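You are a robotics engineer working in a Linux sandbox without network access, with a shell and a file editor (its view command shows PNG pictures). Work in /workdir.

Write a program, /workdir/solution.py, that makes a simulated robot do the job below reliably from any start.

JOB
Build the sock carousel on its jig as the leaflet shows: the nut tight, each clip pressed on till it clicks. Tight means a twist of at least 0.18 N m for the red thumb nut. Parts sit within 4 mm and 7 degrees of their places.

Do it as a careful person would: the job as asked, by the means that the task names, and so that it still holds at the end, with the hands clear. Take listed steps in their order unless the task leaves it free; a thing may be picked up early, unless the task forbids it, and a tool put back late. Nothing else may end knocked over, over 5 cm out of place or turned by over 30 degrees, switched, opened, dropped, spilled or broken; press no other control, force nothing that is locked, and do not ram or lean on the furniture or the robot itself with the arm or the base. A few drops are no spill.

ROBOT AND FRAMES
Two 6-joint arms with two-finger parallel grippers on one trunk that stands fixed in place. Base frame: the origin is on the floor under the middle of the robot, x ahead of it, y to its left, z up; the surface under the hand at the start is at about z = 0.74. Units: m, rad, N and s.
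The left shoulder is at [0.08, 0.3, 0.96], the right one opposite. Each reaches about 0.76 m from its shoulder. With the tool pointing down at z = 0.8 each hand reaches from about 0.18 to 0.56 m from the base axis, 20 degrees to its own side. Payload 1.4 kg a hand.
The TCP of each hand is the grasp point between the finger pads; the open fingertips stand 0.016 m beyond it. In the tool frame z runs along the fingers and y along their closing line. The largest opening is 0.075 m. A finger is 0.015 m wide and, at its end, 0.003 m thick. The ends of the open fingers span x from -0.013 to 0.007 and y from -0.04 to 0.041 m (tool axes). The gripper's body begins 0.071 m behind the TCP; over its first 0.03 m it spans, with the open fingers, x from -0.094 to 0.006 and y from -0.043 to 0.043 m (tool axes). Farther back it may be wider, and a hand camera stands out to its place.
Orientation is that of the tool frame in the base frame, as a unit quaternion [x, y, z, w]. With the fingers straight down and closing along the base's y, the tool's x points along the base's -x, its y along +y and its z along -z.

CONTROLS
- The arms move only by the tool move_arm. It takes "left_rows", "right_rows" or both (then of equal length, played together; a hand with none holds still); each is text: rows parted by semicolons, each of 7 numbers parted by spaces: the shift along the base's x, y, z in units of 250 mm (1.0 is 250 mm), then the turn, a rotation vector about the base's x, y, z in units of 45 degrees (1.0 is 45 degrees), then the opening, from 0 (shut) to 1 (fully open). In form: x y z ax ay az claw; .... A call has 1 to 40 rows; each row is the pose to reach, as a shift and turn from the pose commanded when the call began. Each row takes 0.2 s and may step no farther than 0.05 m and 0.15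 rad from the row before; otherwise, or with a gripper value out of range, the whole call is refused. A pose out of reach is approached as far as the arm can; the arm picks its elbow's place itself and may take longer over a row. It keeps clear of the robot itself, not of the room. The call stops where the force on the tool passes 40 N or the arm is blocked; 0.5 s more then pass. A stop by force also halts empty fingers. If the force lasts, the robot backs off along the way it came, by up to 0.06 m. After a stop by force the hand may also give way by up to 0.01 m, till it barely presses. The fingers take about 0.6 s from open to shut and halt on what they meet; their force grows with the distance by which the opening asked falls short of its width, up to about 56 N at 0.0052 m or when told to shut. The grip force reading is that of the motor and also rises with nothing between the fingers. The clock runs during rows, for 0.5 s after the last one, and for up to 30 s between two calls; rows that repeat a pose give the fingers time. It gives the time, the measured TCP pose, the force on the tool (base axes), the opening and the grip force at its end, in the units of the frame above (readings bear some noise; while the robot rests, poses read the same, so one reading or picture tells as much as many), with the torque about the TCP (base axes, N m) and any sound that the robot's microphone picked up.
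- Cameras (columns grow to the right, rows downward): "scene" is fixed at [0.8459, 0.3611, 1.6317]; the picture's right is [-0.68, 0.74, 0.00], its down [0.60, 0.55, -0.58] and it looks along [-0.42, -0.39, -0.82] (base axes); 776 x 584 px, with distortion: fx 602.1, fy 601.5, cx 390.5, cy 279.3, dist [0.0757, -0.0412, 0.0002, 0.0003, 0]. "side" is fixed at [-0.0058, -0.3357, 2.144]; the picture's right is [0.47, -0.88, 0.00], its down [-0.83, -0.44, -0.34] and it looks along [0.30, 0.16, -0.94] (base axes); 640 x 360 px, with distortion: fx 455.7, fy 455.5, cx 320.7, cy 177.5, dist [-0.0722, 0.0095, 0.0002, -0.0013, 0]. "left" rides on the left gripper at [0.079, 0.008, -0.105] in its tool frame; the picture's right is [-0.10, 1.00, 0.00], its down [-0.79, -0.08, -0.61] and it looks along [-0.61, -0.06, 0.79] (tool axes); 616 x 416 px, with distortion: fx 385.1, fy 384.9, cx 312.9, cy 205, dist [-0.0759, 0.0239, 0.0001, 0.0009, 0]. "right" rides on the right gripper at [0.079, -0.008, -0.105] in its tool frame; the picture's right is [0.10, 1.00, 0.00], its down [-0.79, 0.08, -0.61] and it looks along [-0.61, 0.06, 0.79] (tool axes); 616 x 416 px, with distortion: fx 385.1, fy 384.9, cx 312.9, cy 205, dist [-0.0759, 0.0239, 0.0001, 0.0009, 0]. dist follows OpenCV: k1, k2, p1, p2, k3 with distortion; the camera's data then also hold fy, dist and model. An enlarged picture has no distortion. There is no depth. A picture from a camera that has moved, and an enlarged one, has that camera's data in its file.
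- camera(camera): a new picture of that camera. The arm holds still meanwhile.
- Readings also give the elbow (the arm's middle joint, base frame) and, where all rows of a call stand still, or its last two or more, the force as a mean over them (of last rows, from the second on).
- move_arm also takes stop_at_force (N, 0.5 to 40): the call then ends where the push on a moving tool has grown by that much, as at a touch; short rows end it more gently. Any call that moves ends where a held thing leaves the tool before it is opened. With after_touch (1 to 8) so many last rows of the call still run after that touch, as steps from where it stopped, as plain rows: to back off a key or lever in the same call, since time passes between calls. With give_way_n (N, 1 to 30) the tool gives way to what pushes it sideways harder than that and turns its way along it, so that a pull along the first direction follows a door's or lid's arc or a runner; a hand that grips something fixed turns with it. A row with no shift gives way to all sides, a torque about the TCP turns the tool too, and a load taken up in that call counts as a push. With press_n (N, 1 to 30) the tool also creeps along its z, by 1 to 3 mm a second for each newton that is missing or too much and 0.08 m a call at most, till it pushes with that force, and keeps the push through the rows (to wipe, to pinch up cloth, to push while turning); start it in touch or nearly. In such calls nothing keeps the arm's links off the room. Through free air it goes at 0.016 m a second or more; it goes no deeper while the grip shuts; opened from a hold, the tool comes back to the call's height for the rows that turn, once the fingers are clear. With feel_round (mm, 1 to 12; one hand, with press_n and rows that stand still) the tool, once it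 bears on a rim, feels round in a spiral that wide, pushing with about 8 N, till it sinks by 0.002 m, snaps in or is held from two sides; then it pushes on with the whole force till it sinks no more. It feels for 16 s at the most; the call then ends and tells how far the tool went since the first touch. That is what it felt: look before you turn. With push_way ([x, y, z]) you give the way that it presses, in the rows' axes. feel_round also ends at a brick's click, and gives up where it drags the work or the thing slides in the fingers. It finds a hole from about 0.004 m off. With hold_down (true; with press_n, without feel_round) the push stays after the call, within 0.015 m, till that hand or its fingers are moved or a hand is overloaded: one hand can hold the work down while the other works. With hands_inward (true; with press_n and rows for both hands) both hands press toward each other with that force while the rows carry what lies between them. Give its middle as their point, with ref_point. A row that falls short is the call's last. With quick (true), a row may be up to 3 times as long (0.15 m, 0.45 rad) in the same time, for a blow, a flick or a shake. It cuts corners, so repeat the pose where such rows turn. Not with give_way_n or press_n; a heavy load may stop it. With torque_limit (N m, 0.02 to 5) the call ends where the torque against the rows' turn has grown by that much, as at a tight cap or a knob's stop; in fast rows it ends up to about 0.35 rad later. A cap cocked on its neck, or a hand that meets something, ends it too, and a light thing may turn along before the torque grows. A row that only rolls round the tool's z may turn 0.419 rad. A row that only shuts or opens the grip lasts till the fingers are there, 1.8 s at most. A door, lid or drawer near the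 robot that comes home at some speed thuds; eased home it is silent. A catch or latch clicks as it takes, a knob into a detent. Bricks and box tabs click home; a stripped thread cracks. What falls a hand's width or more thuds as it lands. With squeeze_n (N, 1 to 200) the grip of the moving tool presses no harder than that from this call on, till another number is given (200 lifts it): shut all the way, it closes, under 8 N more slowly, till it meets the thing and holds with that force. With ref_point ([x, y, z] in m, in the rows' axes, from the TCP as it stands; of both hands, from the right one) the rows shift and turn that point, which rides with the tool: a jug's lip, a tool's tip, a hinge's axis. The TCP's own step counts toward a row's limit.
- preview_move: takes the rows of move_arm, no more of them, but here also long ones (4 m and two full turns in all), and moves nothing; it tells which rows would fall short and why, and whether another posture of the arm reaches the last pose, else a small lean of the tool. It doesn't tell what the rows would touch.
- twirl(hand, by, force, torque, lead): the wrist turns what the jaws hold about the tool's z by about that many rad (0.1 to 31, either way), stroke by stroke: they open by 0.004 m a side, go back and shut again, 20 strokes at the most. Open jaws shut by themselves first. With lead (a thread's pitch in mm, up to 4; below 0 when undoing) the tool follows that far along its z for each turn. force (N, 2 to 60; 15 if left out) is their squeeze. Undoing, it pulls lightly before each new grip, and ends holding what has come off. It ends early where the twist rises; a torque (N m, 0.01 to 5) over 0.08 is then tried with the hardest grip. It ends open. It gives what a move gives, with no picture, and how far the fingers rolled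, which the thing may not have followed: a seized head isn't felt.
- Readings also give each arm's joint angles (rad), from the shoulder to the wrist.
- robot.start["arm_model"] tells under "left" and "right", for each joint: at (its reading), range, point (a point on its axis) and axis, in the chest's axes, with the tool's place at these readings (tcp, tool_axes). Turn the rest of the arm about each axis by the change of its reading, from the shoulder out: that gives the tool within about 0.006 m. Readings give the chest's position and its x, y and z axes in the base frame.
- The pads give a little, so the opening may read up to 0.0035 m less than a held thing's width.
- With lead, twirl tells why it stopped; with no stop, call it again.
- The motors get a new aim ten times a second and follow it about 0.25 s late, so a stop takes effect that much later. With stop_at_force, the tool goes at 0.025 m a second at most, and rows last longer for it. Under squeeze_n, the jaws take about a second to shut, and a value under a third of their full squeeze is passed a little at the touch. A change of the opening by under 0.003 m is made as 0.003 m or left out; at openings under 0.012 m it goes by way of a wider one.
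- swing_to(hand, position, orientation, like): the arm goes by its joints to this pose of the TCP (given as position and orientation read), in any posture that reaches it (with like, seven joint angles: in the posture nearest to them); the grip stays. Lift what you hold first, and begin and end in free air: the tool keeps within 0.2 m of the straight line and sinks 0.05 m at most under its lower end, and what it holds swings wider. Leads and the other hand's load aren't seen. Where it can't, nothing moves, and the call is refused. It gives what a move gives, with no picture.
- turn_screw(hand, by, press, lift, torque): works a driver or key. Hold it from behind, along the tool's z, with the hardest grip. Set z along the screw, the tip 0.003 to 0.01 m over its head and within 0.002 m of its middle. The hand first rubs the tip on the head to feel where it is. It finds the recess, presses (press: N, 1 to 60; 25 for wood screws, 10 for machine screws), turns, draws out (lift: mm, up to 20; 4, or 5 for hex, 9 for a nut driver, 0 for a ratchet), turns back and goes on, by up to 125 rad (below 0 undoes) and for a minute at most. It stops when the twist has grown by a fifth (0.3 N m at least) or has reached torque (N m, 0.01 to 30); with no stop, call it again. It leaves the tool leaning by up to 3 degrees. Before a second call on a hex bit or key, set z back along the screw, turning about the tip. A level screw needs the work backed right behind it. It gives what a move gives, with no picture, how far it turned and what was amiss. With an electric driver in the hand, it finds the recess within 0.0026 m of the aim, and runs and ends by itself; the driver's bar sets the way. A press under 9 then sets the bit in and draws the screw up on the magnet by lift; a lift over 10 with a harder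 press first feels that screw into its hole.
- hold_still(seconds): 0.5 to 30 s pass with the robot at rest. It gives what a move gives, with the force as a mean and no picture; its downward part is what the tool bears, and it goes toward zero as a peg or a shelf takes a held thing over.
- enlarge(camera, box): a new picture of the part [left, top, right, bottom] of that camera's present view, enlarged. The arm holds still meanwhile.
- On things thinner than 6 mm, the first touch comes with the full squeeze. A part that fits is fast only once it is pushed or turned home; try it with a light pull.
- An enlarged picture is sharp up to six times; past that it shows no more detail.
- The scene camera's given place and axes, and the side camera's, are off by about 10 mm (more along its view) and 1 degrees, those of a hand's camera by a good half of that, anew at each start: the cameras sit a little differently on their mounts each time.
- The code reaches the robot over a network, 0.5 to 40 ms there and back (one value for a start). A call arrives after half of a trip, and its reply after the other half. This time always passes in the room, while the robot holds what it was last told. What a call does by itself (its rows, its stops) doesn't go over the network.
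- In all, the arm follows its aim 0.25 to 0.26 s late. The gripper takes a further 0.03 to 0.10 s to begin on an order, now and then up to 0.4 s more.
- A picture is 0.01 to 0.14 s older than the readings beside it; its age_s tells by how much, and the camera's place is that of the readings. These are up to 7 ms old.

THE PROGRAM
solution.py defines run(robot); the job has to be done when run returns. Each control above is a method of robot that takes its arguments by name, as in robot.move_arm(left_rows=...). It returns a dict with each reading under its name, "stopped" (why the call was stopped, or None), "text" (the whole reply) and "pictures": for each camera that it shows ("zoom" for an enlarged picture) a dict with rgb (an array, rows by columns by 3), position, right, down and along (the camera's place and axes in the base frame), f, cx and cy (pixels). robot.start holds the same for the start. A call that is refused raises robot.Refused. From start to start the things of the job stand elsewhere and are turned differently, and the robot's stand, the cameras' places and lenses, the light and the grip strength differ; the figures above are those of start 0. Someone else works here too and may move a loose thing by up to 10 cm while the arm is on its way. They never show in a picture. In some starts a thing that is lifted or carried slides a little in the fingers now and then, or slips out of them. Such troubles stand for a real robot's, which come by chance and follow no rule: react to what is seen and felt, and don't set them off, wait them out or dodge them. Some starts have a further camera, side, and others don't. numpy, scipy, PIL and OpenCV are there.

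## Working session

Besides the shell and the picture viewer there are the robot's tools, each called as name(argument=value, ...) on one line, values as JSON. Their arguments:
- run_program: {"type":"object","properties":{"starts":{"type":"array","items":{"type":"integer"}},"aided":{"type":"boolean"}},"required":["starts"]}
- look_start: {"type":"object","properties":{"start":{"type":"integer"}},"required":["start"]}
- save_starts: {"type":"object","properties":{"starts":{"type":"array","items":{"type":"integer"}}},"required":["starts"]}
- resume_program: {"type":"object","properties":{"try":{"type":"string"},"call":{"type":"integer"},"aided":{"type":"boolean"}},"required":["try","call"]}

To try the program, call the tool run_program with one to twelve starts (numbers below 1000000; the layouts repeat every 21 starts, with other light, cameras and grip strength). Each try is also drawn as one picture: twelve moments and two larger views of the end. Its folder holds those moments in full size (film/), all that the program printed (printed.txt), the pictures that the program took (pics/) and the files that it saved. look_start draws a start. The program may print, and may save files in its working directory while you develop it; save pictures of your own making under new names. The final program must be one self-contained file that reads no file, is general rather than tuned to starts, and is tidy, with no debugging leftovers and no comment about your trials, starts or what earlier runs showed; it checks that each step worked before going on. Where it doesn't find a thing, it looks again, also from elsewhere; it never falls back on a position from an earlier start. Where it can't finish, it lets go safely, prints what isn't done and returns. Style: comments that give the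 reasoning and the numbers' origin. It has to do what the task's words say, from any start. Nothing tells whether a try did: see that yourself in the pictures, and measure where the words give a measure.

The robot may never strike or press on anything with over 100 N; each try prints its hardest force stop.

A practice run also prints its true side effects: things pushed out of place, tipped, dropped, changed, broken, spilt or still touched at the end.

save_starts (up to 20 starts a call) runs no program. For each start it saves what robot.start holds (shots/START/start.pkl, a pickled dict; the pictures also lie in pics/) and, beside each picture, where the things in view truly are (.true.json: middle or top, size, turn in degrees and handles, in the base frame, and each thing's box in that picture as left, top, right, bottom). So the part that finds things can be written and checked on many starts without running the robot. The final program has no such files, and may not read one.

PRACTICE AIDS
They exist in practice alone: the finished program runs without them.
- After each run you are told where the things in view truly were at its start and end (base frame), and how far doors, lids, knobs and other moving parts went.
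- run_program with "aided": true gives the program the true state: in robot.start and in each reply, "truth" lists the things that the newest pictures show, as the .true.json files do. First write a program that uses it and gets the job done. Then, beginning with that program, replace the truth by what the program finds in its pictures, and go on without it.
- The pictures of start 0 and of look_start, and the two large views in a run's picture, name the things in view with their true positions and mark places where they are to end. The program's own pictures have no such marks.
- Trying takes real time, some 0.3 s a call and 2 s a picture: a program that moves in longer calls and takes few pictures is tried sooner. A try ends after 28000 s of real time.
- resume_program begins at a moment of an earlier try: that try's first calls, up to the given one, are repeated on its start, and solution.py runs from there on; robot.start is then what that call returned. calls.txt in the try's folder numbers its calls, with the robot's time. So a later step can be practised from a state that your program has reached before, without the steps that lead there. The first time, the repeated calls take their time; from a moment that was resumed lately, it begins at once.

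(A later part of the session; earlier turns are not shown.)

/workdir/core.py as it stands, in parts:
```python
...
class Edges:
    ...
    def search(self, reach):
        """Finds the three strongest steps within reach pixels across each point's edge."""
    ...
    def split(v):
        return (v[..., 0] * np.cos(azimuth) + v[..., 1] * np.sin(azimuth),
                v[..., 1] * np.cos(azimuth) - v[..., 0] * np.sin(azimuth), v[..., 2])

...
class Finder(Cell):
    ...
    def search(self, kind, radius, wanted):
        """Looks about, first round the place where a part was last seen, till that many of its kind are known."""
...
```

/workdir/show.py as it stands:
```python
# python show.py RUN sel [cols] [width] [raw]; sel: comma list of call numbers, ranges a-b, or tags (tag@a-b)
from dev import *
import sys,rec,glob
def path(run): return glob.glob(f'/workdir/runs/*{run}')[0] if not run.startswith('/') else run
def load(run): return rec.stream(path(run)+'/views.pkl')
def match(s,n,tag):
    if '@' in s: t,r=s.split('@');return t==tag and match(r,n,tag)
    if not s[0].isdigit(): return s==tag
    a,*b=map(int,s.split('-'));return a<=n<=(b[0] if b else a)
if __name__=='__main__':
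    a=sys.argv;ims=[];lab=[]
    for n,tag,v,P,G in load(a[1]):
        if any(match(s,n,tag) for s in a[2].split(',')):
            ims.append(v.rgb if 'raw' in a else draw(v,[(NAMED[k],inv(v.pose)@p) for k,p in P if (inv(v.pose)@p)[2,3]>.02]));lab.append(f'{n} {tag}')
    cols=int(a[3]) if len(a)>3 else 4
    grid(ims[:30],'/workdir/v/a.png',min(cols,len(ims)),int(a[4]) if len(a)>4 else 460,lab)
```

```bash
cd /workdir; sed -n 1,160p src/85_handle.py; echo ......; sed -n 271,400p src/85_handle.py
```

```text
# ---------------------------------------------------------------- taking and putting

def lift(height):
    return np.r_[0, 0, height, 0, 0, 0]


def likeliest(doubt, levels, misses, play):
    """Where to try a hole on its pin next, and at what height it will touch. doubt is the covariance
    of the aim; levels and misses are the heights and places at which it has landed so far."""
    spots = grid_of(*[np.arange(-6, 6.1, 0.25) * MM] * 2)
    # The height at which it touches settles what the picture left open along its line of sight.
    gain = doubt[:2, 2] / (doubt[2, 2] + (0.6 * MM) ** 2) * bool(levels)
    level = np.percentile(levels, 75) if levels else 0.0
    off = spots - gain * level
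    belief = (1 + np.einsum("ij,jk,ik->i", off, np.linalg.inv(doubt[:2, :2] - np.outer(gain, doubt[:2, 2])), off) / 4) ** -3
    for age, miss in enumerate(misses[::-1]):
        # Each tap may move the pin, so older misses count for less.
        belief *= 1 - 0.8 * 0.94 ** age * np.exp(-((spots - miss) ** 2).sum(axis=1) / (2 * play ** 2))
    return spots[cv2.GaussianBlur(belief.reshape(49, 49), (0, 0), 1.25 * play / (0.25 * MM)).argmax()], level


class Handler(Planner):

    def go(self, hand, tool):
        self.travel(hand, hand.joints_for(tool), 12 * MM)

    def pin_down(self, hand, part):
        """Finds a part's place exactly, and which way round it lies, in an enlarged picture.
        Tells whether it is there."""
        kind = part.kind
        view = hand.zoom(apply(part.place, kind.shape.corners), 10 * MM)
        turns = [np.eye(4)]
        if kind is ARM:
            turns.append(turn(Z, np.pi))
        if kind in CLIPS:
            turns.append(turn(Z, np.pi / 2))
            if not kind.stands(part.place):
                turns += [turn(X if abs(part.place[2, 0]) > 0.7 else Y, np.pi) @ t for t in turns]
        guesses = [part.place @ pose(kind.middle) @ t @ pose(-kind.middle) for t in turns]
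        if not kind.stands(part.place) and self.uneven(part.middle):
            guesses = [place for guess in guesses for place in self.propped(view, kind, guess)]
        elif not kind.stands(part.place) and kind in CLIPS:
            guesses = [on_table(*part.middle[:2], heading(guess[:3, 2])) @ kind.nearest_rest(guess) for guess in guesses]
        fits = [self.fit_part(view, kind, guess, self.resting_spread(kind, guess, 2), view.reaches(part.middle, (2, 1.5, 1, 0.7)), [part], True)
                for guess in guesses]
        part.place, score = max(fits, key=lambda fit: fit[1])
        if len(guesses) > len(turns) or kind.stands(part.place):
            part.place = self.grounded(view, kind, part.place)
        shown, colour = self.colour_share(view, kind, part.place)
        self.trace("pin", view, [(kind.shape, part.place)], np.reshape([f[1] * 100 for f in fits], (len(turns), -1)).max(axis=1).round(), shown, float(colour), part.middle / MM, (part.place[:3, :3] @ kind.length)[2] / DEG)
        return score > 0.3 or kind is not DISC and score > 0.12 and colour > 0.6

    def inspect(self, view, part):
        """Looks for a part in a hand's newest picture. Tells whether it is there; if not, it is struck off."""
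        self.observe(view)
        if part in self.parts and self.pin_down(self.hands[view.camera], part):
            part.sharp = np.inf
        elif part in self.parts:
            self.parts.remove(part)
        return part in self.parts

    def visit(self, part):
        """Finds a part anew, from the best place to see it."""
        part.sharp = np.inf if part.kind.stands(part.place) else 0.0
        view = self.close_up(apply(part.place, part.kind.body))
        if found := self.inspect(view, part):
            part.place = self.grounded(view, part.kind, part.place)
        return found

    def take(self, plan, from_above=False):
        """Looks at the part from close by, or else from above, and takes it as planned. Tells whether
        it lay as expected; if not, the list of parts has been brought up to date."""
        hand, part, grasp = plan.hand, plan.part, plan.grasp
        self.last_seen = part.middle
        hover = backed(plan.place @ grasp.before, HOVER)
        # Where the rim or the shelf will hide the part from the taking hand, it is looked at beforehand.
        ahead = self.outlook(hand, hand.joints_for(hover), plan.opening)
        from_above |= self.in_sight(ahead, apply(part.place, part.kind.body)).mean() < (0.25 if part.kind is ARM else 0.45)
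        if from_above and not self.visit(part):
            return False
        self.attempt = hand, plan.place @ grasp.before
        self.reopen(hand, plan.opening)
        self.go(hand, hover)
        if not from_above and not self.inspect(hand.look(), part):
            return False
        # The planned grasp serves as well on a part that is turned about its own axis of symmetry.
        turns = np.arange(0, 360, 3 if part.kind.round else 180 if part.kind in CLIPS else 360) * DEG
        part.place = min((part.place @ turn(Z, a) for a in turns), key=lambda place: norm(gap(plan.place, place)[3:]))
        tool = part.place @ grasp.before
        change, solids = gap(plan.place @ grasp.before, tool), self.obstacles([part])
        floor = apply(part.place, part.kind.shape.corners)[:, 2].min()
        tool[2, 3] += max(floor + 1.5 * MM - lowest_tip(tool, plan.opening), 0)
        if (norm(change[:3]) > 15 * MM or norm(change[3:]) > 10 * DEG
                or self.room_for(hand, [backed(tool, d * HOVER) for d in (0, 0.3)], with_margin(hand.balls()), solids[1:]) < -1 * MM):
            part.place = shift(z=max(TABLE - floor, 0)) @ part.place
            return False
        hand.settle(backed(tool, 14 * MM), 3 * MM, tries=1)
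        hand.settle(tool, 1.5 * MM, 4 * MM, tries=2)
        if abs(grasp.tilt) > 10 * DEG:
            # The upper finger gets past the part only if the lower one stays on the floor as it closes.
            hand.slide(lift(-(plan.opening - grasp.width) / 2 * abs(tool[2, 1]) - 2.5 * MM))
        hand.open(0)
        self.trace("take", None, gap(tool, hand.tool) / ([MM] * 3 + [DEG] * 3), hand.width, hand.reply[hand.name + "_gripper_force"], hand.force)
        if not max(grasp.width - 5 * MM, 1 * MM) < hand.width < grasp.span + 2.5 * MM:
            hand.open(plan.opening)
            hand.slide(hand.step_to(backed(tool, HOVER)))
            part.sharp, self.fumbles = 0.0, self.fumbles + 1
            raise Trouble("the fingers didn't close on the " + part.kind.name)
        self.fumbles = 0
        # The closing fingers square the part between them; only its place along them is open.
        off = inv(hand.tool) @ part.place @ grasp.before
        hand.held, hand.grip = part, shift(x=off[0, 3], z=off[2, 3]) @ turn(Y, rotvec(off)[1]) @ inv(grasp.tool)
        hand.slide(np.r_[plan.out, 0, 0, 0], 0.015)
        return True

    def begin_push(self, plans):
        """Brings a hand to the start of the cheapest of the planned pushes, and returns that."""
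        plan = cheapest(plans, -0.5)
        if plan is None:
            raise Trouble("there is no room for a push")
        hand, (above, near, start, *_) = plan.hand, plan.path
        self.trace("shove", None, hand.name, plan.cost, start[:3, 3] / MM, plan.shift / MM, start[:3, 2])
        self.attempt = hand, start
        self.reopen(hand, 0.0)
        self.go(hand, above)
        hand.settle(near, 2 * MM, tries=2)
        hand.settle(start, 1.5 * MM, 4 * MM, tries=2)
        return plan

    def shove(self, part):
        """Pushes a part that no hand can take toward the open table: with a loose arm for a stick, or else with the fingertips."""
        known = part.place
        # What was known of it may have been wrong.
        if not self.visit(part) or norm(apply(known, part.kind.middle) - part.middle) > 6 * MM:
            return
        shoves = np.array(list(self.shoves(part)))
        if not len(shoves) or part.kind.stands(part.place) or self.on_jig(part.middle):
            raise Trouble(f"no {part.kind.name} can be reached")
        stick = cheapest((self.plan_stick(part, hand, shoves, reach, side)
                          for reach in (85 * MM, 65 * MM) for side in (-1, 1) for hand in self.hands.values()), -0.5)
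        if stick:
            if not self.take(stick):
                return
            self.fit_held(stick.hand, stick.hand.zoom(apply(stick.hand.tool @ stick.hand.grip, ARM.shape.corners), 8 * MM))
            plans = (self.plan_shove(part, stick.hand, shoves, grip=stick.hand.grip) for _ in range(3))
        else:
            plans = (self.plan_shove(part, hand, shoves, cover=cover) for cover in (with_margin, bare) for hand in self.hands.values())
        plan = self.begin_push(plans)
        hand, (_, _, start, _, end, above) = plan.hand, plan.path
        hand.slide(hand.step_to(end @ inv(start) @ hand.tool), 6 * MM)
        self.trace("shoved", None, gap(end, hand.tool)[:3] / MM, hand.force)
        hand.slide(hand.step_to(above @ inv(end) @ hand.tool), 0.015)
        part.place, self.fumbles = pose(0.7 * plan.shift) @ part.place, 0
        if stick:
            self.set_down(stick)
        self.last_seen = part.middle
        self.visit(part)

......
                # Follow it down for as long as it goes.
                while height > level - travel + 1.5 * MM:
                    more = np.clip((height - level + travel) / 2 + 2 * MM, 4 * MM, 6 * MM)
                    hand.slide(lift(-more), rest=1)
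                    bound[2] -= more
                    before, height = height, gap(top, hand.tool @ hand.grip)[2]
                    self.trace("more", None, gap(top, hand.tool @ hand.grip)[:2] / MM, height / MM, hand.force[2] - idle)
                    if before - height < 0.4 * more:
                        break
                if height < level - enough:
                    return height - bound[2]
            levels.append(height)
            misses.append(landed[:2])
            bound[:2] += 0.8 * (landed[:2] - bound[:2])
            # The arm gives about 1 mm for each newton, and a tap is to push with about 4 N.
            depth = np.clip(depth + 0.3 * (4 - push) * MM, 4 * MM, 8 * MM)
        hand.slide(lift(max(*levels, 0) + 15 * MM - bound[2]))
        return None

    def seat(self, plan, entry, travel, height=7 * MM):
        """Puts the held part's hole over its pin. Returns how far the command then lies below the hand."""
        hand, misses = plan.hand, []
        self.go(hand, shift(z=entry + height + 9 * MM) @ plan.goal @ inv(hand.grip))
        for attempt in range(5):
            goal, doubt = self.aim(plan, entry, height + 4 * MM * (attempt % 3))
            lag = self.tap_on(hand, goal, doubt, entry, travel, misses)
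            if lag is not None:
                return lag
        raise Trouble(f"the {plan.part.kind.name} doesn't go on")

    def touch_down(self, hand, goal, lag):
        """Lowers the held part on its goal till the hand stays behind its command by lag or more. Returns by how much."""
        bound = height = gap(goal, hand.tool @ hand.grip)[2]
        while height - bound < lag and bound > -15 * MM:
            more = max(height, 0) + 1 * MM + lag - (height - bound)
            hand.slide(lift(-more), 4 * MM, rest=1)
            bound, height = bound - more, gap(goal, hand.tool @ hand.grip)[2]
        return height - bound

    def set_down(self, plan):
        """Puts the held part down on a level top, with a light touch."""
        hand = plan.hand
        for _ in range(2):
            self.go(hand, shift(z=20 * MM) @ plan.goal @ inv(hand.grip))
            self.fit_held(hand, hand.zoom(apply(hand.tool @ hand.grip, plan.part.kind.shape.corners), 8 * MM))
            if norm(gap(plan.goal, hand.tool @ hand.grip)[3:]) < 6 * DEG:
                break
        hand.settle(shift(z=5 * MM) @ plan.goal @ inv(hand.grip), 2 * MM, 0.01, 2)
        lag = self.touch_down(hand, plan.goal, 2.5 * MM)
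        self.trace("set", None, gap(plan.goal, hand.tool @ hand.grip) / ([MM] * 3 + [DEG] * 3), lag / MM, hand.force)
        self.let_go(plan, lag)

    def let_go(self, plan, lag):
        """Opens the fingers and draws back. lag is how far the command lies below the hand."""
        hand, part = plan.hand, plan.part
        if lag > 4 * MM:
            hand.slide(lift(lag - 3 * MM), 0.015)
        part.place, part.sharp, hand.held = plan.goal, np.inf, None
        self.last_laid, self.last_seen = part, part.middle
        hand.open(plan.release)
        hand.settle(backed(hand.tool, HOVER), 5 * MM, 0.015, 2)

    def lay_aside(self, hand):
        """Puts the held part down wherever the present grip allows."""
        part, solids = hand.held, self.obstacles()
        grasp = SimpleNamespace(kind=part.kind, tool=inv(hand.grip), lean=0.0)
        stops = [self.table_stops(part, rest) for rest in part.kind.rests]
        if part.kind in CLIPS:
            stops += [self.rim_stops(part)] + [self.table_stops(part, rest @ turn(Z, np.pi)) for rest in part.kind.rests + [np.eye(4)]]
        stops = np.vstack(stops)
        costs = self.put_effort(hand, stops, [grasp])[:, 0]
        for stop in stops[np.argsort(costs)[:np.isfinite(costs).sum()][:300]]:
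            # A part that has turned in the fingers may not get quite down before they do.
            rise = max(TABLE + 1.5 * MM - lowest_tip(stop @ grasp.tool, hand.width + 10 * MM), 0)
            tool = shift(z=rise) @ stop @ grasp.tool
            release = rise < 6 * MM and self.opening_for(hand, tool, hand.width, solids)[0]
            if release and self.room_for(hand, [tool, shift(z=20 * MM) @ tool], with_margin(hand_balls(hand.name, hand.width)), solids) > 0:
                return self.set_down(SimpleNamespace(hand=hand, part=part, goal=stop, release=release))
        raise Trouble("there is no place for the " + part.kind.name)

    def lower_here(self, hand):
        """The last way to be rid of a part: over the nearest open spot, and down till it touches something."""
        solids, balls = self.obstacles(), carried(hand.tool, hand.balls())
        height = hand.tool[2, 3] + TABLE + 0.03 - (balls[:, 2] - balls[:, 3]).min()
        tools = np.array([pose((x, y, height), hand.tool[:3, :3]) for x, y, _ in self.open_spots(solids[1:])]).reshape(-1, 4, 4)
        tools = tools[self.rooms_for(hand, tools, hand.balls(), solids) > 0.015]
        with contextlib.suppress(Trouble):
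            self.go(hand, min(tools, key=lambda tool: norm(gap(hand.tool, tool)), default=hand.tool))
        lowest = apply(hand.tool @ hand.grip, hand.held.kind.shape.corners)[:, 2].min()
        with contextlib.suppress(Trouble):
            hand.slide(lift(TABLE - 5 * MM - lowest), 0.02, stop_at_force=6)

    def track_down(self, hand):
        """Finds a part that has left the fingers: straight under them, or else near by."""
        part, hand.held = hand.held, None
        place = part.kind.levelled(hand.tool @ hand.grip)
        corners = apply(place, part.kind.shape.corners)
        part.place = shift(z=self.support(corners).max() - corners[:, 2].min()) @ place
        self.last_seen, known = part.middle, sum(other.kind is part.kind for other in self.parts)
        hand.open(max(hand.width, 20 * MM) + 10 * MM)
        with contextlib.suppress(Trouble):
            hand.slide(hand.step_to(backed(hand.tool, HOVER)))
        if not self.visit(part):
            self.search(part.kind, 0.25, known)

    def recover(self):
        """Empties the hands after a step has gone wrong."""
        for hand in self.hands.values():
            for _ in range(2):
                if hand.held is not None and hand.width > 1 * MM:
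                    with contextlib.suppress(Trouble):
                        self.lay_aside(hand)
            if hand.held is not None and hand.width > 1 * MM:
                self.lower_here(hand)
            if hand.held is not None:
                self.track_down(hand)
```

```bash
cd /workdir; sed -n 1,330p src/90_build.py
```

```text
# ---------------------------------------------------------------- building the carousel

class Builder(Handler):

    def vacant(self, kind, places):
        return [place for place in places if all(norm(part.place[:3, 3] - place[:3, 3]) > 8 * MM for part in self.fitted(kind))]

    def plan_aside(self, part, goals):
        """A plan to lay a part on the open table, from where it can be taken to one of the goals."""
        grasps = (False, True) if self.fumbles < 2 else (False,)
        return cheapest((self.plan_via(part, self.table_stops(part), goals, rough) for rough in grasps), 2.0)

    def plan_for(self, part, goals):
        return self.plan(part, part.place, goals) or self.plan_aside(part, goals)

    def make_room(self, kind):
        """A plan to move a loose neighbour away from a part that can't be got at."""
        pairs = [(min(solid.distance(other.middle) for solid in part.solids()), other)
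                 for part in self.loose(kind) for other in self.parts if other is not part and not other.fitted]
        near = [other for distance, other in sorted(pairs, key=lambda pair: pair[0]) if distance < 50 * MM]
        return cheapest((self.plan_aside(other, self.table_stops(other)[::5]) for other in near), np.inf)

    def fetch(self, kind, choose):
        """Takes a part in hand by the plan that choose() makes, laying it down on the way where
        the plan says so. Returns the plan that ends at its goal."""
        for attempt in range(10):
            self.find(kind)
            plan = choose() or self.make_room(kind)
            if plan is None:
                self.shove(self.random.choice(self.loose(kind)))
                continue
            self.trace("plan", None, plan.part.kind.name, plan.final, plan.cost, plan.hand.name, np.array([plan.grasp.lean, plan.grasp.swivel, plan.grasp.tilt]) / DEG, plan.grasp.tool[:3, 3] / MM, plan.opening, plan.part.middle / MM, plan.goal[:3, 3] / MM)
            # Where looks from close by keep ending in doubt, the light is bad from there.
            if self.take(plan, from_above=attempt > 5):
                self.attempt = plan.hand, plan.goal @ plan.grasp.tool
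                if plan.final:
                    return plan
                self.set_down(plan)
        raise Trouble(f"no {kind.name} could be fetched")

    def bring_out(self, parts, limit):
        """Gets one of the parts onto the open table by a plan that costs less than limit, or else pushes one nearer to it."""
        plan = self.fumbles < 2 and cheapest((self.plan_aside(part, self.table_stops(part)[::5]) for part in parts), 1.5)
        if not plan or plan.cost > limit:
            self.shove(self.random.choice(parts))
        elif self.take(plan):
            self.trace("aside", None, plan.part.kind.name, plan.cost, plan.hand.name, np.array([plan.grasp.lean, plan.grasp.swivel, plan.grasp.tilt]) / DEG, plan.grasp.tool[:3, 3] / MM)
            self.set_down(plan)

    def prepare(self):
        """Finds all the parts, and brings out those that are hard to get at. That is done first, since the
        empty jig leaves most room and the loose arms can serve as sticks."""
        self.survey()
        easy, searches, enough, failed = [], 0, 10, False
        for _ in range(16):
            # On the open table a part has hundreds of easy grasps; with under ten, one more obstacle may leave none.
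            easy += [part for part in self.parts if part not in easy and len(self.rough_grasps(part, self.parts, enough, 1.5)) >= enough]
            hard = [part for part in self.parts if part not in easy]
            short = [kind for kind in KINDS if len(self.loose(kind)) < kind.count]
            self.trace("prepare", None, [(part.kind.name, (part.middle / MM).round().tolist()) for part in hard], [kind.name for kind in short])
            if short and searches < 3:
                # What the first tour has missed most likely lies half under the jig's rim.
                self.last_seen, searches = self.jig[:3, 3], searches + 1
                self.venture(functools.partial(self.search, short[0], np.inf, short[0].count))
            elif hard:
                # An awkward grasp may squeeze a part out and farther off, so it is tried only if a push fails.
                failed = self.venture(functools.partial(self.bring_out, hard, np.inf if failed else 2.0))
                # A part that has been pushed is to come right out, not just to the border of the easy ones.
                enough = 30
            else:
                break
        self.prepared = True

    def finish(self, plan, lag):
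        self.let_go(plan, lag)
        plan.part.fitted, self.checked = True, False

    def look_down(self, points):
        """A picture from above that shows the points on the jig, with its place made good on the rim."""
        view = self.close_up(points, apply(self.jig, np.vstack([circle(r, 15, n=10) for r in (60, 130)])))
        # Once the nut is tight, it and the disc also show where the hub is.
        view.pose = pose(-self.follow_hub(view, apply(self.hub, 25 * MM * Z), 10 * MM * self.tight)[1]) @ view.pose
        return view

    def views_of(self, parts):
        """Each of the fitted parts with a picture that shows it; one picture may serve for several."""
        view = None
        for part in parts:
            points = apply(part.place, part.kind.shape.corners)
            if view is None or not self.in_sight(view, points).all():
                view = self.look_down(points)
            yield part, view

    # ------------------------------------------------------------ the arms and the disc

    def slots(self):
        """The arms' places. Tightening the nut will turn the hub under them to the end of its play,
        so they are laid at that angle from the start."""
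        axes = self.hub if self.tight else self.jig @ turn(Z, HUB_STOP)
        return [pose(apply(self.hub @ turn(Z, k * SLOT_TURN), PIN_RADIUS * MM * X), (axes @ turn(Z, k * SLOT_TURN))[:3, :3]) for k in range(5)]

    def choose_arm(self):
        """The wrist can't turn every arm to every slot, so all are matched before one is taken."""
        # An arm goes on head first: the push on the pin tips it in the fingers, and its tail would land on the rim.
        slots = [slot @ turn(Y, -2.5 * DEG) for slot in self.vacant(ARM, self.slots())]
        plans = [[self.plan(arm, arm.place, [slot]) for slot in slots] for arm in self.loose(ARM)]
        costs = np.array([[plan.cost if plan else 9.0 for plan in row] for row in plans])
        # One that has come to lie on the jig is in the way of the rest.
        costs -= 10 * np.array([[self.on_jig(arm.middle)] for arm in self.loose(ARM)])
        i, j = min(zip(*linear_sum_assignment(costs)), key=lambda pair: costs[pair])
        return plans[i][j] or cheapest((self.plan_for(arm, slots) for arm in self.loose(ARM)), np.inf)

    def swung(self, view, arm):
        """An arm's slot, and its place turned about the pin so as to fit a picture best."""
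        slot = min(self.slots(), key=lambda slot: norm(slot[:3, 3] - arm.place[:3, 3]))
        target = view, ARM.shape, lambda x: inv(view.pose) @ slot @ shift(*x[:2]) @ turn(Z, x[2]), self.blockers(view, [arm])
        swing = search_edges([target], grid_of([0], np.arange(-3, 4) * MM, np.arange(-16, 16.1, 0.8) * DEG), 1.5 * MM)
        x, _, _ = fit_edges([target], [0.7 * MM, 1.5 * MM, 10 * DEG], view.reaches(arm.middle, (2, 1.5)), 3.0, swing)
        return slot, slot @ shift(*x[:2]) @ turn(Z, x[2])

    def check_arms(self, arms):
        """Measures where arms sit. One that isn't on its pin, in its slot, counts as loose again."""
        for arm, view in self.views_of(arms):
            slot, guess = self.swung(view, arm)
            arm.place, score = self.fit_part(view, ARM, guess, [3 * MM, 3 * MM, 0.1 * MM, 0.05 * DEG, 0.05 * DEG, 4 * DEG],
                                             view.reaches(arm.middle, (2.5, 2, 1.5)), [arm], True)
            off, (_, colour) = gap(slot, arm.place), self.colour_share(view, ARM, arm.place)
            self.trace("arm", view, [(ARM.shape, arm.place)], score, float(colour), untwist(inv(slot) @ arm.place)[[0, 1, 5]] / [MM, MM, DEG])
            # The hub has about 2 mm of play in the jig, and the hole 0.7 mm on its pin.
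            if norm(off[:3]) > 4.5 * MM or abs(off[5]) > 6 * DEG or colour < 0.5 and score < 0.3:
                arm.fitted, arm.sharp = False, 0.0
                self.observe(view)

    def fit_arm(self):
        plan = self.fetch(ARM, self.choose_arm)
        self.finish(plan, self.seat(plan, PIN_TOP * MM, PIN_TOP * MM))
        self.check_arms(self.fitted(ARM) if len(self.fitted(ARM)) == ARM.count else [plan.part])
        if not plan.part.fitted:
            raise Trouble("an arm doesn't sit right")

    def on_stud(self, height):
        return [self.hub @ turn(Z, a * DEG) @ shift(z=height * MM) for a in range(0, 360, 15)]

    def fit_disc(self):
        plan = self.fetch(DISC, lambda: self.plan_for(self.loose(DISC)[0], self.on_stud(HEAD_TOP)))
        entry = (STUD_TOP - HEAD_TOP) * MM
        self.finish(plan, self.seat(plan, entry, entry))

    # ------------------------------------------------------------ the nut

    def roll(self, hand, nut, grasp, start, end, sink=0.0, **options):
        """Turns the hand about the nut's axis between two angles, going down by sink."""
        shares = np.linspace(0, 1, int(abs(end - start) / 0.13) + 2)
        return hand.trace_path([nut @ shift(z=-s * sink) @ turn(Z, start + s * (end - start)) @ grasp for s in shares], **options)

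    def caught(self, hand, lag):
        """Whether the thread has caught the nut, which it does at the first touch if that is within
        about 1.5 mm. The hub then follows a small lift, and so stands still in the hand's picture.
        Also returns the lift that was commanded."""
        ring = apply(self.fitted(DISC)[0].place, np.vstack([circle(r, 4, n=90) for r in np.arange(23, 33, 0.5)]))
        box = hand.frame(ring, 3 * MM)
        before, start, raised = hand.look(box), hand.tool, np.zeros(6)
        seen, ray = apply(inv(before.pose), ring), unit(ring.mean(axis=0) - before.pose[:3, 3])
        shown = before.inside(before.pixels(seen), 20)
        for shape, place, _ in self.blockers(before, self.fitted(ARM) + self.fitted(DISC)):
            shown &= ~shape.hides(inv(place)[:3, 3], apply(inv(place), seen), 3 * MM)
        # Going away from the camera's side as well adds to what the picture shows of the lift.
        step = np.r_[unit(ray * [1, 1, 0]) * 0.7 * MM, 0, 0, 0] + lift(2 * MM)
        for k in range(6):
            moved = gap(start, hand.tool)[:3]
            if moved[2] > 2.5 * MM and norm(np.cross(moved, ray)) > 1.2 * MM:
                break
            hand.slide(step + lift(lag * (k == 0)), 5 * MM)
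            raised += step + lift(lag * (k == 0))
        after, tones = hand.look(box), sample(before.tones, before.pixels(seen[shown])[:, None])
        follows, stays = (np.abs(sample(after.tones, view.project(ring[shown])[:, None]) - tones).mean() for view in (before, after))
        self.trace("lift0", before, [])
        self.trace("lift", after, [], gap(start, hand.tool)[:3] / MM, shown.sum(), float(follows), float(stays), hand.force)
        return follows < stays, raised

    def start_nut(self, plan):
        """Sets the nut on the stud, at one spot after another, till its thread catches."""
        hand = plan.hand
        # From this height the camera, 28 degrees off the fingers, sees the stud's top under the nut.
        height = 17 * MM / np.tan(28 * DEG - plan.grasp.lean) - 6 * MM
        self.go(hand, shift(z=height + 9 * MM) @ plan.goal @ inv(hand.grip))
        for _ in range(3):
            goal, doubt = self.aim(plan, 0.0, height)
            levels, misses = [], []
            for _ in range(4):
                spot, level = likeliest(doubt, levels, misses, 1.1 * MM)
                hand.settle(pose((*spot, level + 5 * MM)) @ goal @ inv(hand.grip), 0.8 * MM, 0.01, 3)
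                lag = self.touch_down(hand, shift(z=level) @ goal, 5 * MM)
                landed = gap(goal, hand.tool @ hand.grip)
                self.trace("touch", None, spot / MM, landed / ([MM] * 3 + [DEG] * 3), lag / MM, hand.force)
                caught, raised = self.caught(hand, lag)
                if caught:
                    return hand.slide(-raised, 5 * MM)
                levels.append(landed[2])
                misses.append(landed[:2])
            hand.slide(lift(10 * MM))
        raise Trouble("the nut doesn't go on")

    def fit_nut(self):
        """Gets the nut's thread started."""
        plan = self.fetch(NUT, lambda: self.plan_for(self.loose(NUT)[0], self.on_stud(STUD_TOP)))
        hand = plan.hand
        self.start_nut(plan)
        self.roll(hand, hand.tool @ hand.grip, inv(hand.grip), 0, -FIRST_STROKE, torque_limit=0.3)
        self.trace("first", None, gap(plan.goal, hand.tool @ hand.grip) / ([MM] * 3 + [DEG] * 3), hand.force, hand.torque * 100)
        self.finish(plan, 5 * MM)
        self.turned = FIRST_STROKE

    def choose_stroke(self, nut):
        """The hand, the grasp and the angle with which the nut is turned most easily. Leaning the
        fingers lengthens the stroke where the jig is near the end of an arm's reach."""
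        step, options = 5 * DEG, []
        for hand, lean in ((hand, lean * DEG) for hand in self.hands.values() for lean in range(-24, 25, 12)):
            # The nut's wheel lies in the middle of the pads, 2.5 mm behind the usual point.
            grasp = pose(11 * MM * Z, rot(Y * lean) @ DOWN) @ pose(2.5 * MM * X - PAD)
            tools = np.array([nut @ turn(Z, -k * step) @ grasp for k in range(72)])
            efforts, entries = self.effort(hand, tools), self.effort(hand, backed(tools, HOVER))
            for count in range(10, 41, 6):
                worst = np.max([np.roll(efforts, -k) for k in range(count + 1)], axis=0) + 0.3 * entries
                first = worst.argmin()
                options.append((worst[first] + 0.25 * (40 / count - 1) + 2 * lean ** 2, hand, np.roll(tools, -first, axis=0)[:count + 1]))
        for cost, hand, tools in sorted(options, key=lambda option: option[0]):
            self.trace("stroke?", None, cost, hand.name, (len(tools) - 1) * 5, tools[0][:3, 2])
            if np.isfinite(cost) and self.room_for(hand, tools[::3], hand_balls(hand.name, 42 * MM), self.obstacles(self.fitted(NUT))) > 0:
                return hand, inv(nut) @ tools[0], (len(tools) - 1) * step
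        raise Trouble("the nut can't be turned from anywhere")

    def turn_nut(self, hand, nut, grasp, stroke, idle):
        """One stroke. Returns the angle reached, and whether the nut is tight: the torque reading holds
        the joints' friction, which the free strokes show (idle); beyond that it gets 0.28 N m, half as
        much again as is asked."""
        # The hand bears down a little, so as not to lift the hub.
        stopped = self.roll(hand, nut, grasp, 0, -stroke, 2.5 * MM, torque_limit=0.2)["stopped"]
        angle = gap(nut @ turn(Z, -stroke / 2) @ grasp, hand.tool)[5] - stroke / 2
        self.trace("stroke", None, round(self.turned / 2 / np.pi, 1), round(angle / DEG), gap(nut @ turn(Z, angle) @ grasp, hand.tool) / ([MM] * 3 + [DEG] * 3), hand.force, hand.torque * 100, round(hand.width / MM, 1))
        idle += [] if stopped else [hand.torque[2]]
        twists = []
        # Once the nut is seated, the twist grows by about 0.03 N m with each of these steps.
        while stopped and angle > -stroke - 10 * DEG and hand.width > 22 * MM and (len(twists) < 4 or max(twists[-3:]) > 0.1):
            self.roll(hand, nut, grasp, angle, angle - 3.5 * DEG, 0.2 * MM, rest=2)
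            angle -= 3.5 * DEG
            twists.append(hand.torque[2] - np.median(idle))
            self.trace("twist", None, round(angle / DEG), hand.torque * 100, round(twists[-1], 2), hand.force, round(hand.width / MM, 1))
            if np.sum(np.array(twists) > 0.28) == 2:
                return angle, True
        return angle, False

    def tighten_nut(self):
        """Turns the nut down, stroke by stroke: about six turns, over 7.5 mm."""
        (nut,), seated = self.fitted(NUT), HEAD_TOP * MM + DISC.high[2]

        def sunk(place):
            return pose((*place[:2, 3], JIG_TOP + seated + 7.5 * MM * max(1 - self.turned / (13 * np.pi), 0)), place[:3, :3])

        nut.place = sunk(nut.place)
        hand, grasp, stroke = self.choose_stroke(nut.place)
        self.attempt = hand, nut.place @ grasp
        self.reopen(hand, 42 * MM)
        self.go(hand, backed(nut.place @ grasp, HOVER))
        view = hand.zoom(apply(nut.place, NUT.shape.corners), 30 * MM)
        _, error, _ = self.follow_hub(view, nut.middle)
        if self.colour_share(view, NUT, pose(error) @ nut.place)[1] < 0.2:
            self.parts.remove(nut)
            self.last_seen = nut.middle
            raise Trouble("the nut has come off")
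        angle, idle, tight = 0.0, [0.06], False
        while not tight and self.turned < 20 * np.pi:
            here = pose(error) @ sunk(nut.place)
            if angle:
                self.roll(hand, here, grasp, angle, 0)
            hand.settle(here @ grasp, 1 * MM, 0.015, 3)
            hand.open(0)
            # Its knurled wheel measures 25 to 27 mm.
            gripped = 22 * MM < hand.width < 30 * MM
            angle, tight = self.turn_nut(hand, here, grasp, stroke, idle) if gripped else (0.0, False)
            self.turned -= angle
            hand.open(42 * MM)
            if not gripped:
                break
        hand.slide(hand.step_to(backed(hand.tool, HOVER)), 0.015)
        if not tight or self.turned < 9 * np.pi:
            raise Trouble("the nut doesn't run down to the disc")
        nut.place, self.hub, self.tight = sunk(nut.place), pose(self.hub[:3, 3], self.jig[:3, :3]) @ turn(Z, HUB_STOP), True

    # ------------------------------------------------------------ the clips

    def pegs(self, kind):
        """The places of the clips of one kind, on the arms as these sit."""
        along = INNER_PEG if kind is YELLOW else OUTER_PEG
        return [arm.place @ shift(along * MM, 0, ARM_TOP * MM) for arm in self.fitted(ARM)]

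    def plan_clip(self, clip, goals):
        """A lying clip is first stood up on the jig's rim, so that it can be pressed on from above.
        One that lies too awkwardly for that is first moved on the table."""
        if clip.kind.stands(clip.place):
            return self.plan(clip, clip.place, goals) or self.plan_via(clip, self.rim_stops(clip), goals)
        plan = self.plan_via(clip, self.rim_stops(clip), goals)
        return plan if plan and plan.cost < 2 else cheapest([plan, self.plan_aside(clip, self.rim_stops(clip))], 0)

    def choose_clip(self, kind):
        """Clips near the jig go first, since each one that is fitted leaves less room there."""
        goals = [peg @ turn(Z, a) for peg in self.vacant(kind, self.pegs(kind)) for a in (0, np.pi)]
        clips = sorted(self.loose(kind), key=lambda clip: (not kind.stands(clip.place), clip is not self.last_laid, norm(clip.middle - self.jig[:3, 3])))
        return cheapest((self.plan_clip(clip, goals) for clip in clips), 4.0)

    def over_peg(self, plan):
        """Whether the clip has sunk onto its peg, rather than beside it, where a push would turn the arm."""
        hand, top = plan.hand, plan.goal[:3, 3]
        motion, error, seen = self.follow_hub(hand.zoom(np.array([top, apply(hand.tool, PAD)]), 35 * MM), top)
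        plan.goal = self.ridden(motion, plan.goal)
        off = gap(pose(error) @ plan.goal, hand.tool @ hand.grip)
        self.trace("over", None, seen, off / ([MM] * 3 + [DEG] * 3))
        # Beside the peg the socket is 9 mm off or more; on it, it stops 2.5 mm above the arm.
        return off[2] > -3.5 * MM and (norm(off[:2]) < 6 * MM or not seen)

    def press(self, plan):
        """Pushes the held clip down till it clicks, square to its arm, and eases off again. That takes
        about 15 N; from about 30 N on the clip would slide in the fingers."""
        hand = plan.hand
        start, idle = pose((hand.tool @ hand.grip)[:3, 3], plan.goal[:3, :3]), hand.force[2]
        # How far the command lies from where it would hold the clip at the start in free air.
        total = gap(start, hand.tool @ hand.grip)
        with contextlib.suppress(Trouble):
```

```bash
cd /workdir; sed -n 331,500p src/90_build.py; cat dev.py | head -80
```

```text
            # Stretched out, the arm gives up to 5 mm for each newton.
            while "snap" not in hand.heard and hand.force[2] - idle < 25 and total[2] > -120 * MM:
                # It also leans and drifts under the push; that is made up for step by step.
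                step = gap(hand.tool @ hand.grip, start) * [0.6, 0.6, 0, 0.6, 0.6, 0.6] + lift(-6 * MM)
                total += step
                stopped = hand.slide(step, rest=1)["stopped"]
                self.trace("push", None, gap(start, hand.tool @ hand.grip) / ([MM] * 3 + [DEG] * 3), hand.force, round(hand.width / MM, 1), hand.heard)
                if stopped:
                    return
        hand.slide(lift(gap(start, hand.tool @ hand.grip)[2]) - total, 0.015)

    def fit_clip(self, kind):
        plan = self.fetch(kind, lambda: self.choose_clip(kind))
        plan.hand.heard = ""
        for _ in range(3):
            # The peg shows under the socket from 18 mm up. The clip meets it 9.5 mm above its place,
            # and slides on freely by about 6.3 mm.
            lag = self.seat(plan, 9.5 * MM, 6.3 * MM, 18 * MM)
            if self.over_peg(plan):
                self.press(plan)
            if "snap" in plan.hand.heard:
                return self.finish(plan, lag)
            plan.hand.slide(lift(lag + 25 * MM), 0.01)
        raise Trouble(f"the {kind.name} doesn't click")

    # ------------------------------------------------------------ checking the work

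    def move_arm_to(self, arm, place):
        """Notes an arm's new place, and so that of its clips."""
        for clip in self.fitted(YELLOW) + self.fitted(BLUE):
            if arm.solids()[0].distance(clip.place[:3, 3]) < 3 * MM:
                clip.place = place @ inv(arm.place) @ clip.place
        arm.place = place

    def askew(self):
        """Measures by what angle each clamped arm is out of line. The disc hides the hub, so the arms' median stands for it."""
        for arm, view in self.views_of(self.fitted(ARM)):
            slot, place = self.swung(view, arm)
            self.trace("arm", view, [(ARM.shape, place)], untwist(inv(slot) @ place)[[0, 1, 5]] / [MM, MM, DEG])
            self.move_arm_to(arm, place)
        angles = np.array([wrap(gap(self.hub, arm.place)[5], SLOT_TURN) for arm in self.fitted(ARM)])
        self.hub = self.hub @ turn(Z, np.median(angles))
        return angles - np.median(angles)

    def straighten(self, arm, way, overrun):
        """Pushes an arm round its pin (way is 1 for anticlockwise, or -1) till it is in line with the hub,
        which first gives way to the end of its play. overrun is the angle that is allowed for all else that gives."""
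        across = way * arm.place[:3, 1]
        slot = min((self.jig @ turn(Z, k * SLOT_TURN - way * HUB_STOP) @ shift(PIN_RADIUS * MM) for k in range(5)),
                   key=lambda slot: norm(slot[:3, 3] - arm.place[:3, 3]))
        # The longest lever is between the two clips, 0.4 of the way from the arm's middle to its end.
        hand = self.begin_push(self.plan_shove(arm, hand, np.array([[*across, 3 * MM, 0]]), (12 * MM, 20 * MM), (-0.3, 0.4, 0.5))
                               for hand in self.hands.values()).hand
        start, idle, total, lag = hand.tool, hand.force, np.zeros(6), 0.0
        # Sideways, the hand stays 3 mm behind its command for each newton.
        while lag < 60 * MM and (idle - hand.force) @ across < 18:
            tips = apply(inv(slot @ turn(Z, way * overrun)) @ hand.tool, hand.balls()[:, :3])
            tips = tips[tips[:, 2] < ARM_TOP * MM]
            # Fingertips that ride up would slip over the bar.
            left = -ARM.high[1] - (way * tips[:, 1]).max() if (tips[:, 2] < 7.5 * MM).any() else 0.0
            self.trace("swing", None, left / MM, lag / MM, tips.min(axis=0, initial=1) / MM, hand.force)
            if left < 0.5 * MM:
                break
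            step = 0.7 * gap(hand.tool, start)
            step[:3] += across * (np.clip(left, 2 * MM, 7 * MM) - step[:3] @ across)
            hand.slide(step, 4 * MM)
            total += step
            lag = (total - gap(start, hand.tool))[:3] @ across
        self.move_arm_to(arm, slot)
        hand.slide(gap(start, hand.tool) - total - np.r_[across * 8 * MM, 0, 0, 0], 0.01)
        hand.settle(backed(hand.tool, HOVER), 5 * MM, 0.015, 2)

    def shows(self, view, clip):
        """Whether a picture shows a clip on its peg: by its colour or, in deep shadow, by its edges."""
        place, score = self.fit_part(view, clip.kind, clip.place, [2 * MM, 2 * MM, 0.5 * MM, 1 * DEG, 1 * DEG, 4 * DEG],
                                     view.reaches(clip.middle, (2.5, 2, 1.5)), [clip])
        _, colour = self.colour_share(view, clip.kind, place)
        self.trace("clip", view, [(clip.kind.shape, place)], score, float(colour))
        return colour > 0.35 or score > 0.35

    def check_work(self):
        """Looks the carousel over: puts right any arm that a push has turned, and notes any clip that has come off."""
        overruns = {}
        for pushes_left in range(5, -1, -1):
            angles = self.askew()
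            k = np.abs(angles).argmax()
            self.trace("askew", None, angles / DEG, gap(self.jig, self.hub)[[0, 1, 5]] / [MM, MM, DEG])
            self.skew = abs(angles[k])
            if self.skew < 3 * DEG or not pushes_left:
                break
            # Hub and hand give by about 3 degrees' worth. Where a push has fallen short, the next one goes that much farther.
            push = k, -np.sign(angles[k])
            overruns[push] = overruns[push] + 0.8 * abs(angles[k]) if push in overruns else 3 * DEG
            with contextlib.suppress(Trouble):
                self.straighten(self.fitted(ARM)[k], push[1], overruns[push])
        missing = self.fitted(YELLOW) + self.fitted(BLUE)
        for _ in range(2):
            missing = [clip for clip, view in self.views_of(missing) if not self.shows(view, clip)]
        for clip in missing:
            self.parts.remove(clip)
            self.last_seen = clip.middle
        self.checked = True
        if missing:
            raise Trouble("a clip has come off its peg")

    # ------------------------------------------------------------ the whole job

    def steps_left(self):
        """What remains of the leaflet's steps, in their order: each one's words and its method."""
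        methods = [self.fit_arm, self.fit_disc, self.fit_nut] + [functools.partial(self.fit_clip, kind) for kind in CLIPS]
        steps = [] if self.prepared else [("find the parts", self.prepare)]
        for kind, method in zip(KINDS, methods):
            if missing := kind.count - len(self.fitted(kind)):
                steps.append((f"fit {missing} x {kind.name}", method))
            if kind is NUT and not self.tight:
                steps.append(("tighten the nut", self.tighten_nut))
        # The work is checked once the nut is tight, and after each set of clips.
        if self.tight and not self.checked and all(len(self.fitted(kind)) in (0, kind.count) for kind in CLIPS):
            steps.insert(0, ("check the arms and clips", self.check_work))
        return steps

    def venture(self, action):
        """Runs an action with empty hands. Returns what went wrong, or None; the pose with which it did is then shunned."""
        try:
            self.attempt = None
            self.recover()
            action()
            return None
        except (Trouble, ValueError, self.robot.Refused) as trouble:
            self.trace("TROUBLE", None, str(trouble), trouble)
            self.shunned += [self.attempt] if self.attempt else []
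            return trouble

    def build(self):
        """Takes the steps one by one, and gives up after ten failures in a row."""
        troubles = 0
        while steps := self.steps_left():
            self.trace("step", None, steps[0][0])
            trouble = self.venture(steps[0][1])
            troubles = troubles + 1 if trouble else 0
            if troubles == 10:
                raise trouble

    def leave(self):
        """Lets go of whatever is held, and takes the hands clear."""
        for action in [self.recover] + [functools.partial(self.travel, hand, self.PARKED) for hand in self.hands.values()]:
            with contextlib.suppress(Trouble, ValueError, self.robot.Refused):
                action()


def run(robot):
    builder = Builder(robot)
    try:
        builder.build()
    except (Trouble, Lacking, ValueError, robot.Refused) as reason:
        print("Stopped:", reason)
    builder.leave()
    undone = [words for words, _ in builder.steps_left()] + ["bring an arm within 7 degrees of its place"] * bool(builder.skew > 7 * DEG)
    print("Not done: " + "; ".join(undone) if undone else "The carousel is built.")
from core import *
import pickle
from PIL import Image
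np.set_printoptions(precision=3,suppress=True,linewidth=170)
def draw(view,items,scale=1,box=None):
    im=cv2.resize(view.rgb,None,fx=scale,fy=scale,interpolation=cv2.INTER_CUBIC)
    for it in items:
        shape,seen=it[:2];bl=it[2] if len(it)>2 else ();col=it[3] if len(it)>3 else (255,0,255)
        e=Edges(view,shape,seen,bl,spacing=4/scale)
        for u in (e.uv+.5)*scale-.5: cv2.circle(im,(int(round(u[0]*16)),int(round(u[1]*16))),10,col,-1,cv2.LINE_AA,4)
    if box is not None: im=im[int(box[1]*scale):int(box[3]*scale),int(box[0]*scale):int(box[2]*scale)]
    return im
def grid(ims,out,cols=3,w=None,labels=None):
    if w: ims=[cv2.resize(i,(w,int(i.shape[0]*w/i.shape[1])),interpolation=cv2.INTER_AREA if w<i.shape[1] else cv2.INTER_CUBIC) for i in ims]
    H=max(i.shape[0] for i in ims);W=max(i.shape[1] for i in ims);rows=-(-len(ims)//cols)
    M=np.zeros((rows*H,cols*W,3),np.uint8)
    for k,i in enumerate(ims):
        y,x=k//cols*H,k%cols*W;M[y:y+i.shape[0],x:x+i.shape[1]]=i
        cv2.putText(M,str(labels[k] if labels else k),(x+4,y+16),0,.5,(255,255,0),1,cv2.LINE_AA)
    Image.fromarray(M).save(out)
def loadpic(path):
    import json
    d=json.load(open(path+'.json'));d['rgb']=np.array(Image.open(path+'.png').convert('RGB'));return d
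def tcp(r,h): return pose(r[h+'_position'],Rotation.from_quat(r[h+'_orientation']).as_matrix())
def ba(items,make,G,free,iters=4,reach=4,prior=(.004,.004,.01,.06,.06,.06),gsig=2.):
    """items: list of dict(views=[(view,Tcam_from_group,blockers)],S=pose); make(g)->list of shapes' (pieces,marks)"""
    G=dict(G)
    for it in range(iters):
        defs=make(G);shapes=[Shape(*d) for d in defs]
        def corners(g): return [np.vstack(list(d[0])+[m[0] for m in d[1]]) for d in make(g)]
        c0=corners(G);dc=[[(b-a)/1e-3 for a,b in zip(c0,corners({**G,k:G[k]+1e-3}))] for k in free]
        H=np.eye(len(free))/gsig**2;b=np.zeros(len(free));back=[];sc=[]
        for item in items:
            S=item['S'];A=[];B=[];r=[];w=[]
            for v,T,bl in item['views']:
                for si,sh in enumerate(shapes):
                    e=Edges(v,sh,T@S,bl,3.)
                    if len(e)<8: continue
                    e.search(reach+1);miss,ww=e.match(T@S,max(.8,reach/3));o=e.offsets(T@S)
                    A.append(np.array([e.offsets(T@nudge(S,s))-o for s in np.eye(6)*1e-6]).T*1e6)
                    p0=e.points;cols=[]
                    for d in dc:
                        dd=d[si][sh.edges[e.edge]];e.points=p0+1e-2*(dd[:,0]*(1-e.share[:,None])+dd[:,1]*e.share[:,None]);cols.append((e.offsets(T@S)-o)*100)
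                    B.append(np.array(cols).T);r.append(miss);w.append(ww)
            A,B,r,w=np.vstack(A),np.vstack(B),np.concatenate(r),np.concatenate(w);item['score']=w.mean();sc.append(w.mean())
            Hi=np.linalg.inv(A.T@(A*w[:,None])+np.diag(np.array(item.get('prior',prior))**-2.));AB=A.T@(B*w[:,None]);ar=A.T@(r*w)
            H+=B.T@(B*w[:,None])-AB.T@Hi@AB;b+=B.T@(r*w)-AB.T@Hi@ar;back.append((Hi,AB,ar))
        d=np.linalg.solve(H,b)
        for k,x in zip(free,d): G[k]+=x
        for item,(Hi,AB,ar) in zip(items,back): item['S']=nudge(item['S'],Hi@(ar-AB@d))
    print('score',np.round(np.mean(sc),3),{k:round(float(v),2) for k,v in G.items()})
    return G
def full(v):
    r,g,b=np.log(cv2.GaussianBlur(v.rgb.astype(np.float32),(0,0),0.8)+12).transpose(2,0,1)
    v.tones=np.dstack([(r+g+b)/3,1.2*(r-g),0.9*(r+g)/2-0.9*b]);v.known_slopes={};return v
NAMED={'hub':HUB,'rim':RIM,'leaflet':LEAFLET,'board':BOARD,**{k.name:k.shape for k in KINDS}}
class Tracer:
    """dev: logs to trace.txt, streams views to views.pkl, saves the state at each step"""
    def __init__(s): s.f=open('trace.txt','w');s.v=open('views.pkl','wb');s.last=None;s.troubles=[]
    def line(s,*a): print(*[np.round(x,1) if isinstance(x,np.ndarray) else round(x,3) if isinstance(x,float) else x for x in a],file=s.f,flush=True)
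    def __call__(s,cell,tag,view,*a):
        import rec,time
        n=cell.robot.n;cell.robot.note=s.line
        if view is not None:
            things,a=a[0],a[1:]
            pickle.dump((n,tag,rec.slim(view),[(next(k for k,x in NAMED.items() if x is sh),p) for sh,p in things],{h.name:(h.grip,h.held and h.held.kind.name) for h in cell.hands.values()}),s.v);s.v.flush()
        if tag=='step': rec.save(cell,f'state{n}.pkl');a+=('sim',round(cell.robot.time),'wall',round(time.time()-cell.robot.t0),'cpu',round(time.process_time()))
        if tag=='TROUBLE' and isinstance(a[1],ValueError): import traceback;s.line(''.join(traceback.format_exception(a[1])));a=('VALUEERROR '+a[0],)
        if tag=='TROUBLE': a=a[:1];s.troubles.append(f'{n} {a[0]}');rec.save(cell,f'trouble{n}.pkl')
        s.line(n,tag,*a)
def dev_run(robot,state=None,action=None):
    import rec,traceback,time
    cv2.setNumThreads(1);tr=Tracer();Cell.trace=lambda s,*a:tr(s,*a)
    c=rec.load(state,robot) if state else Builder(rec.Rec(robot));c.robot.note=tr.line
    try:
        action(c) if action else c.build()
    except Exception as e:
        tr.line(traceback.format_exc());print('CRASH',repr(e))
    if not action:
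        try: c.leave()
```

```bash
cd /workdir; cat tru.py; cat rec.py; cat ms.py | head -40; grep -h "held" runs/03[38]_start*/trace.txt | wc -l; grep "held" runs/03[38]_start*/trace.txt | awk '{print}' | python3 -c "
import sys,re
for l in sys.stdin:
    m=re.search(r'\[(.*)\]',l);v=[float(x) for x in m.group(1).split()]
    if max(abs(x) for x in v[3:])>7: print(l.strip())
"
```

```text
from dev import *
import rec,glob,sys
def log(run): return list(rec.stream(glob.glob(f'/workdir/runs/*{run}')[0]+'/log.pkl'))
def tr(run):
    d={}
    for l in open(glob.glob(f'/workdir/runs/*{run}')[0]+'/trace.txt'):
        w=l.split()
        if w and w[0].isdigit(): d.setdefault(int(w[0]),[]).append(l.strip())
    return d
# dev only: records calls, lets a state be saved and resumed
import pickle,time,numpy as np,copy,cv2
class Rec:
    def __init__(s,robot,n=0): s.r=robot;s.n=n;s.start=robot.start;s.Refused=robot.Refused;s.t0=time.time();s.f=open('log.pkl','wb');s.note=None;s.time=0
    def __getattr__(s,name):
        if name.startswith('__') or name in('r','n','log'): raise AttributeError(name)
        f=getattr(s.r,name)
        def g(**kw):
            out=f(**kw);s.n+=1;s.time=out.get('time',s.time)
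            pickle.dump((s.n,name,kw,{k:v for k,v in out.items() if k!='pictures'}),s.f);s.f.flush()
            if s.note and (out.get('stopped') or out.get('heard')): s.note(s.n,'  !',out.get('stopped'),out.get('heard'))
            return out
        return g
def stream(path):
    with open(path,'rb') as f:
        while True:
            try: yield pickle.load(f)
            except (EOFError,pickle.UnpicklingError): return
def slim(v):
    v=copy.copy(v);v.tones=None;v.known_slopes={};return v
def save(cell,path):
    r=cell.robot;cell.robot=None
    for h in cell.hands.values(): h.robot=None;h.reply={k:v for k,v in h.reply.items() if k!='pictures'}
    pickle.dump((r.n,cell),open(path,'wb'));cell.robot=r
    for h in cell.hands.values(): h.robot=r
def relink(cell):
    import core
    for p in cell.parts: p.__dict__.setdefault("score",0.);p.kind=next(k for k in core.KINDS if k.name==p.kind.name)
    for k,v in dict(last_laid=None,shunned=[],attempt=None,prepared=True,hub=cell.jig,tight=False,fumbles=0,checked=False,turned=0.0,skew=0.0).items(): cell.__dict__.setdefault(k,v)
    return cell
def load(path,robot):
    n,cell=pickle.load(open(path,'rb'));r=Rec(robot,n);cell.robot=r
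    for h in cell.hands.values(): h.robot=r;h.note(robot.start)
    return relink(cell)
def state(path): return relink(pickle.load(open(path,'rb'))[1])
# python ms.py cols width [raw] RUN:sel RUN:sel ...
from show import *
a=sys.argv;ims=[];lab=[]
for spec in a[3:]:
    if spec=='raw': continue
    r,sel=spec.split(':')
    for n,tag,v,P,G in load(r):
        if any(match(s,n,tag) for s in sel.split(',')):
            ims.append(v.rgb if 'raw' in a else draw(v,[(NAMED[k],inv(v.pose)@p) for k,p in P if (inv(v.pose)@p)[2,3]>.02]));lab.append(f'{r[-2:]} {n} {tag}')
grid(ims[:30],'/workdir/v/a.png',min(int(a[1]),len(ims)),int(a[2]),lab)
960
runs/033_start43/trace.txt:697 held 0.17 0.76 [ 4.6  0.5  2.4 -0.8 -7.3  0.2] 13.8 0.067
runs/033_start43/trace.txt:877 held 0.4 0.54 [-12.5  -0.5 -15.6   0.  -23.2   0.3] 14.0 -0.073
runs/033_start43/trace.txt:879 held 0.41 0.57 [ -6.   -0.2 -19.7  -0.2 -23.   -0.3] 14.0 -0.074
runs/033_start47/trace.txt:967 held 0.44 0.57 [ -8.7   0.2 -21.5   0.2 -28.6  -0.5] 13.9 0.07
runs/033_start50/trace.txt:262 held 0.43 0.53 [-2.1  0.2  2.1 -1.4 -7.8 -0.4] 12.9 -0.1
runs/033_start50/trace.txt:315 held 0.37 0.45 [ 2.7 -0.3 -1.5  0.2  7.3  0.3] 12.9 -0.1
runs/033_start59/trace.txt:204 held 0.05 0.07 [-10.1  -0.1 -19.2   0.3 -29.9  -0.3] 3.4 0.0
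runs/033_start63/trace.txt:235 held 0.35 0.46 [ 3.1 -0.4 -2.6  1.1 13.1  0.2] 12.7 0.1
runs/038_start126/trace.txt:158 held 0.6 [ 3.6  0.1 -1.   0.3 17.9 -0.1] 12.8 -0.1
runs/038_start56/trace.txt:141 held 0.4 [ 4.9  0.4 -1.7  2.4 13.4  2.7] 12.9 -0.1
runs/038_start56/trace.txt:632 held 0.45 [ 0.6 -0.1 -4.6  0.   7.5 -0. ] 10.8 0.054Traceback (most recent call last):
  File "<string>", line 4, in <module>
    m=re.search(r'\[(.*)\]',l);v=[float(x) for x in m.group(1).split()]
                                                    ^^^^^^^
AttributeError: 'NoneType' object has no attribute 'group'
```

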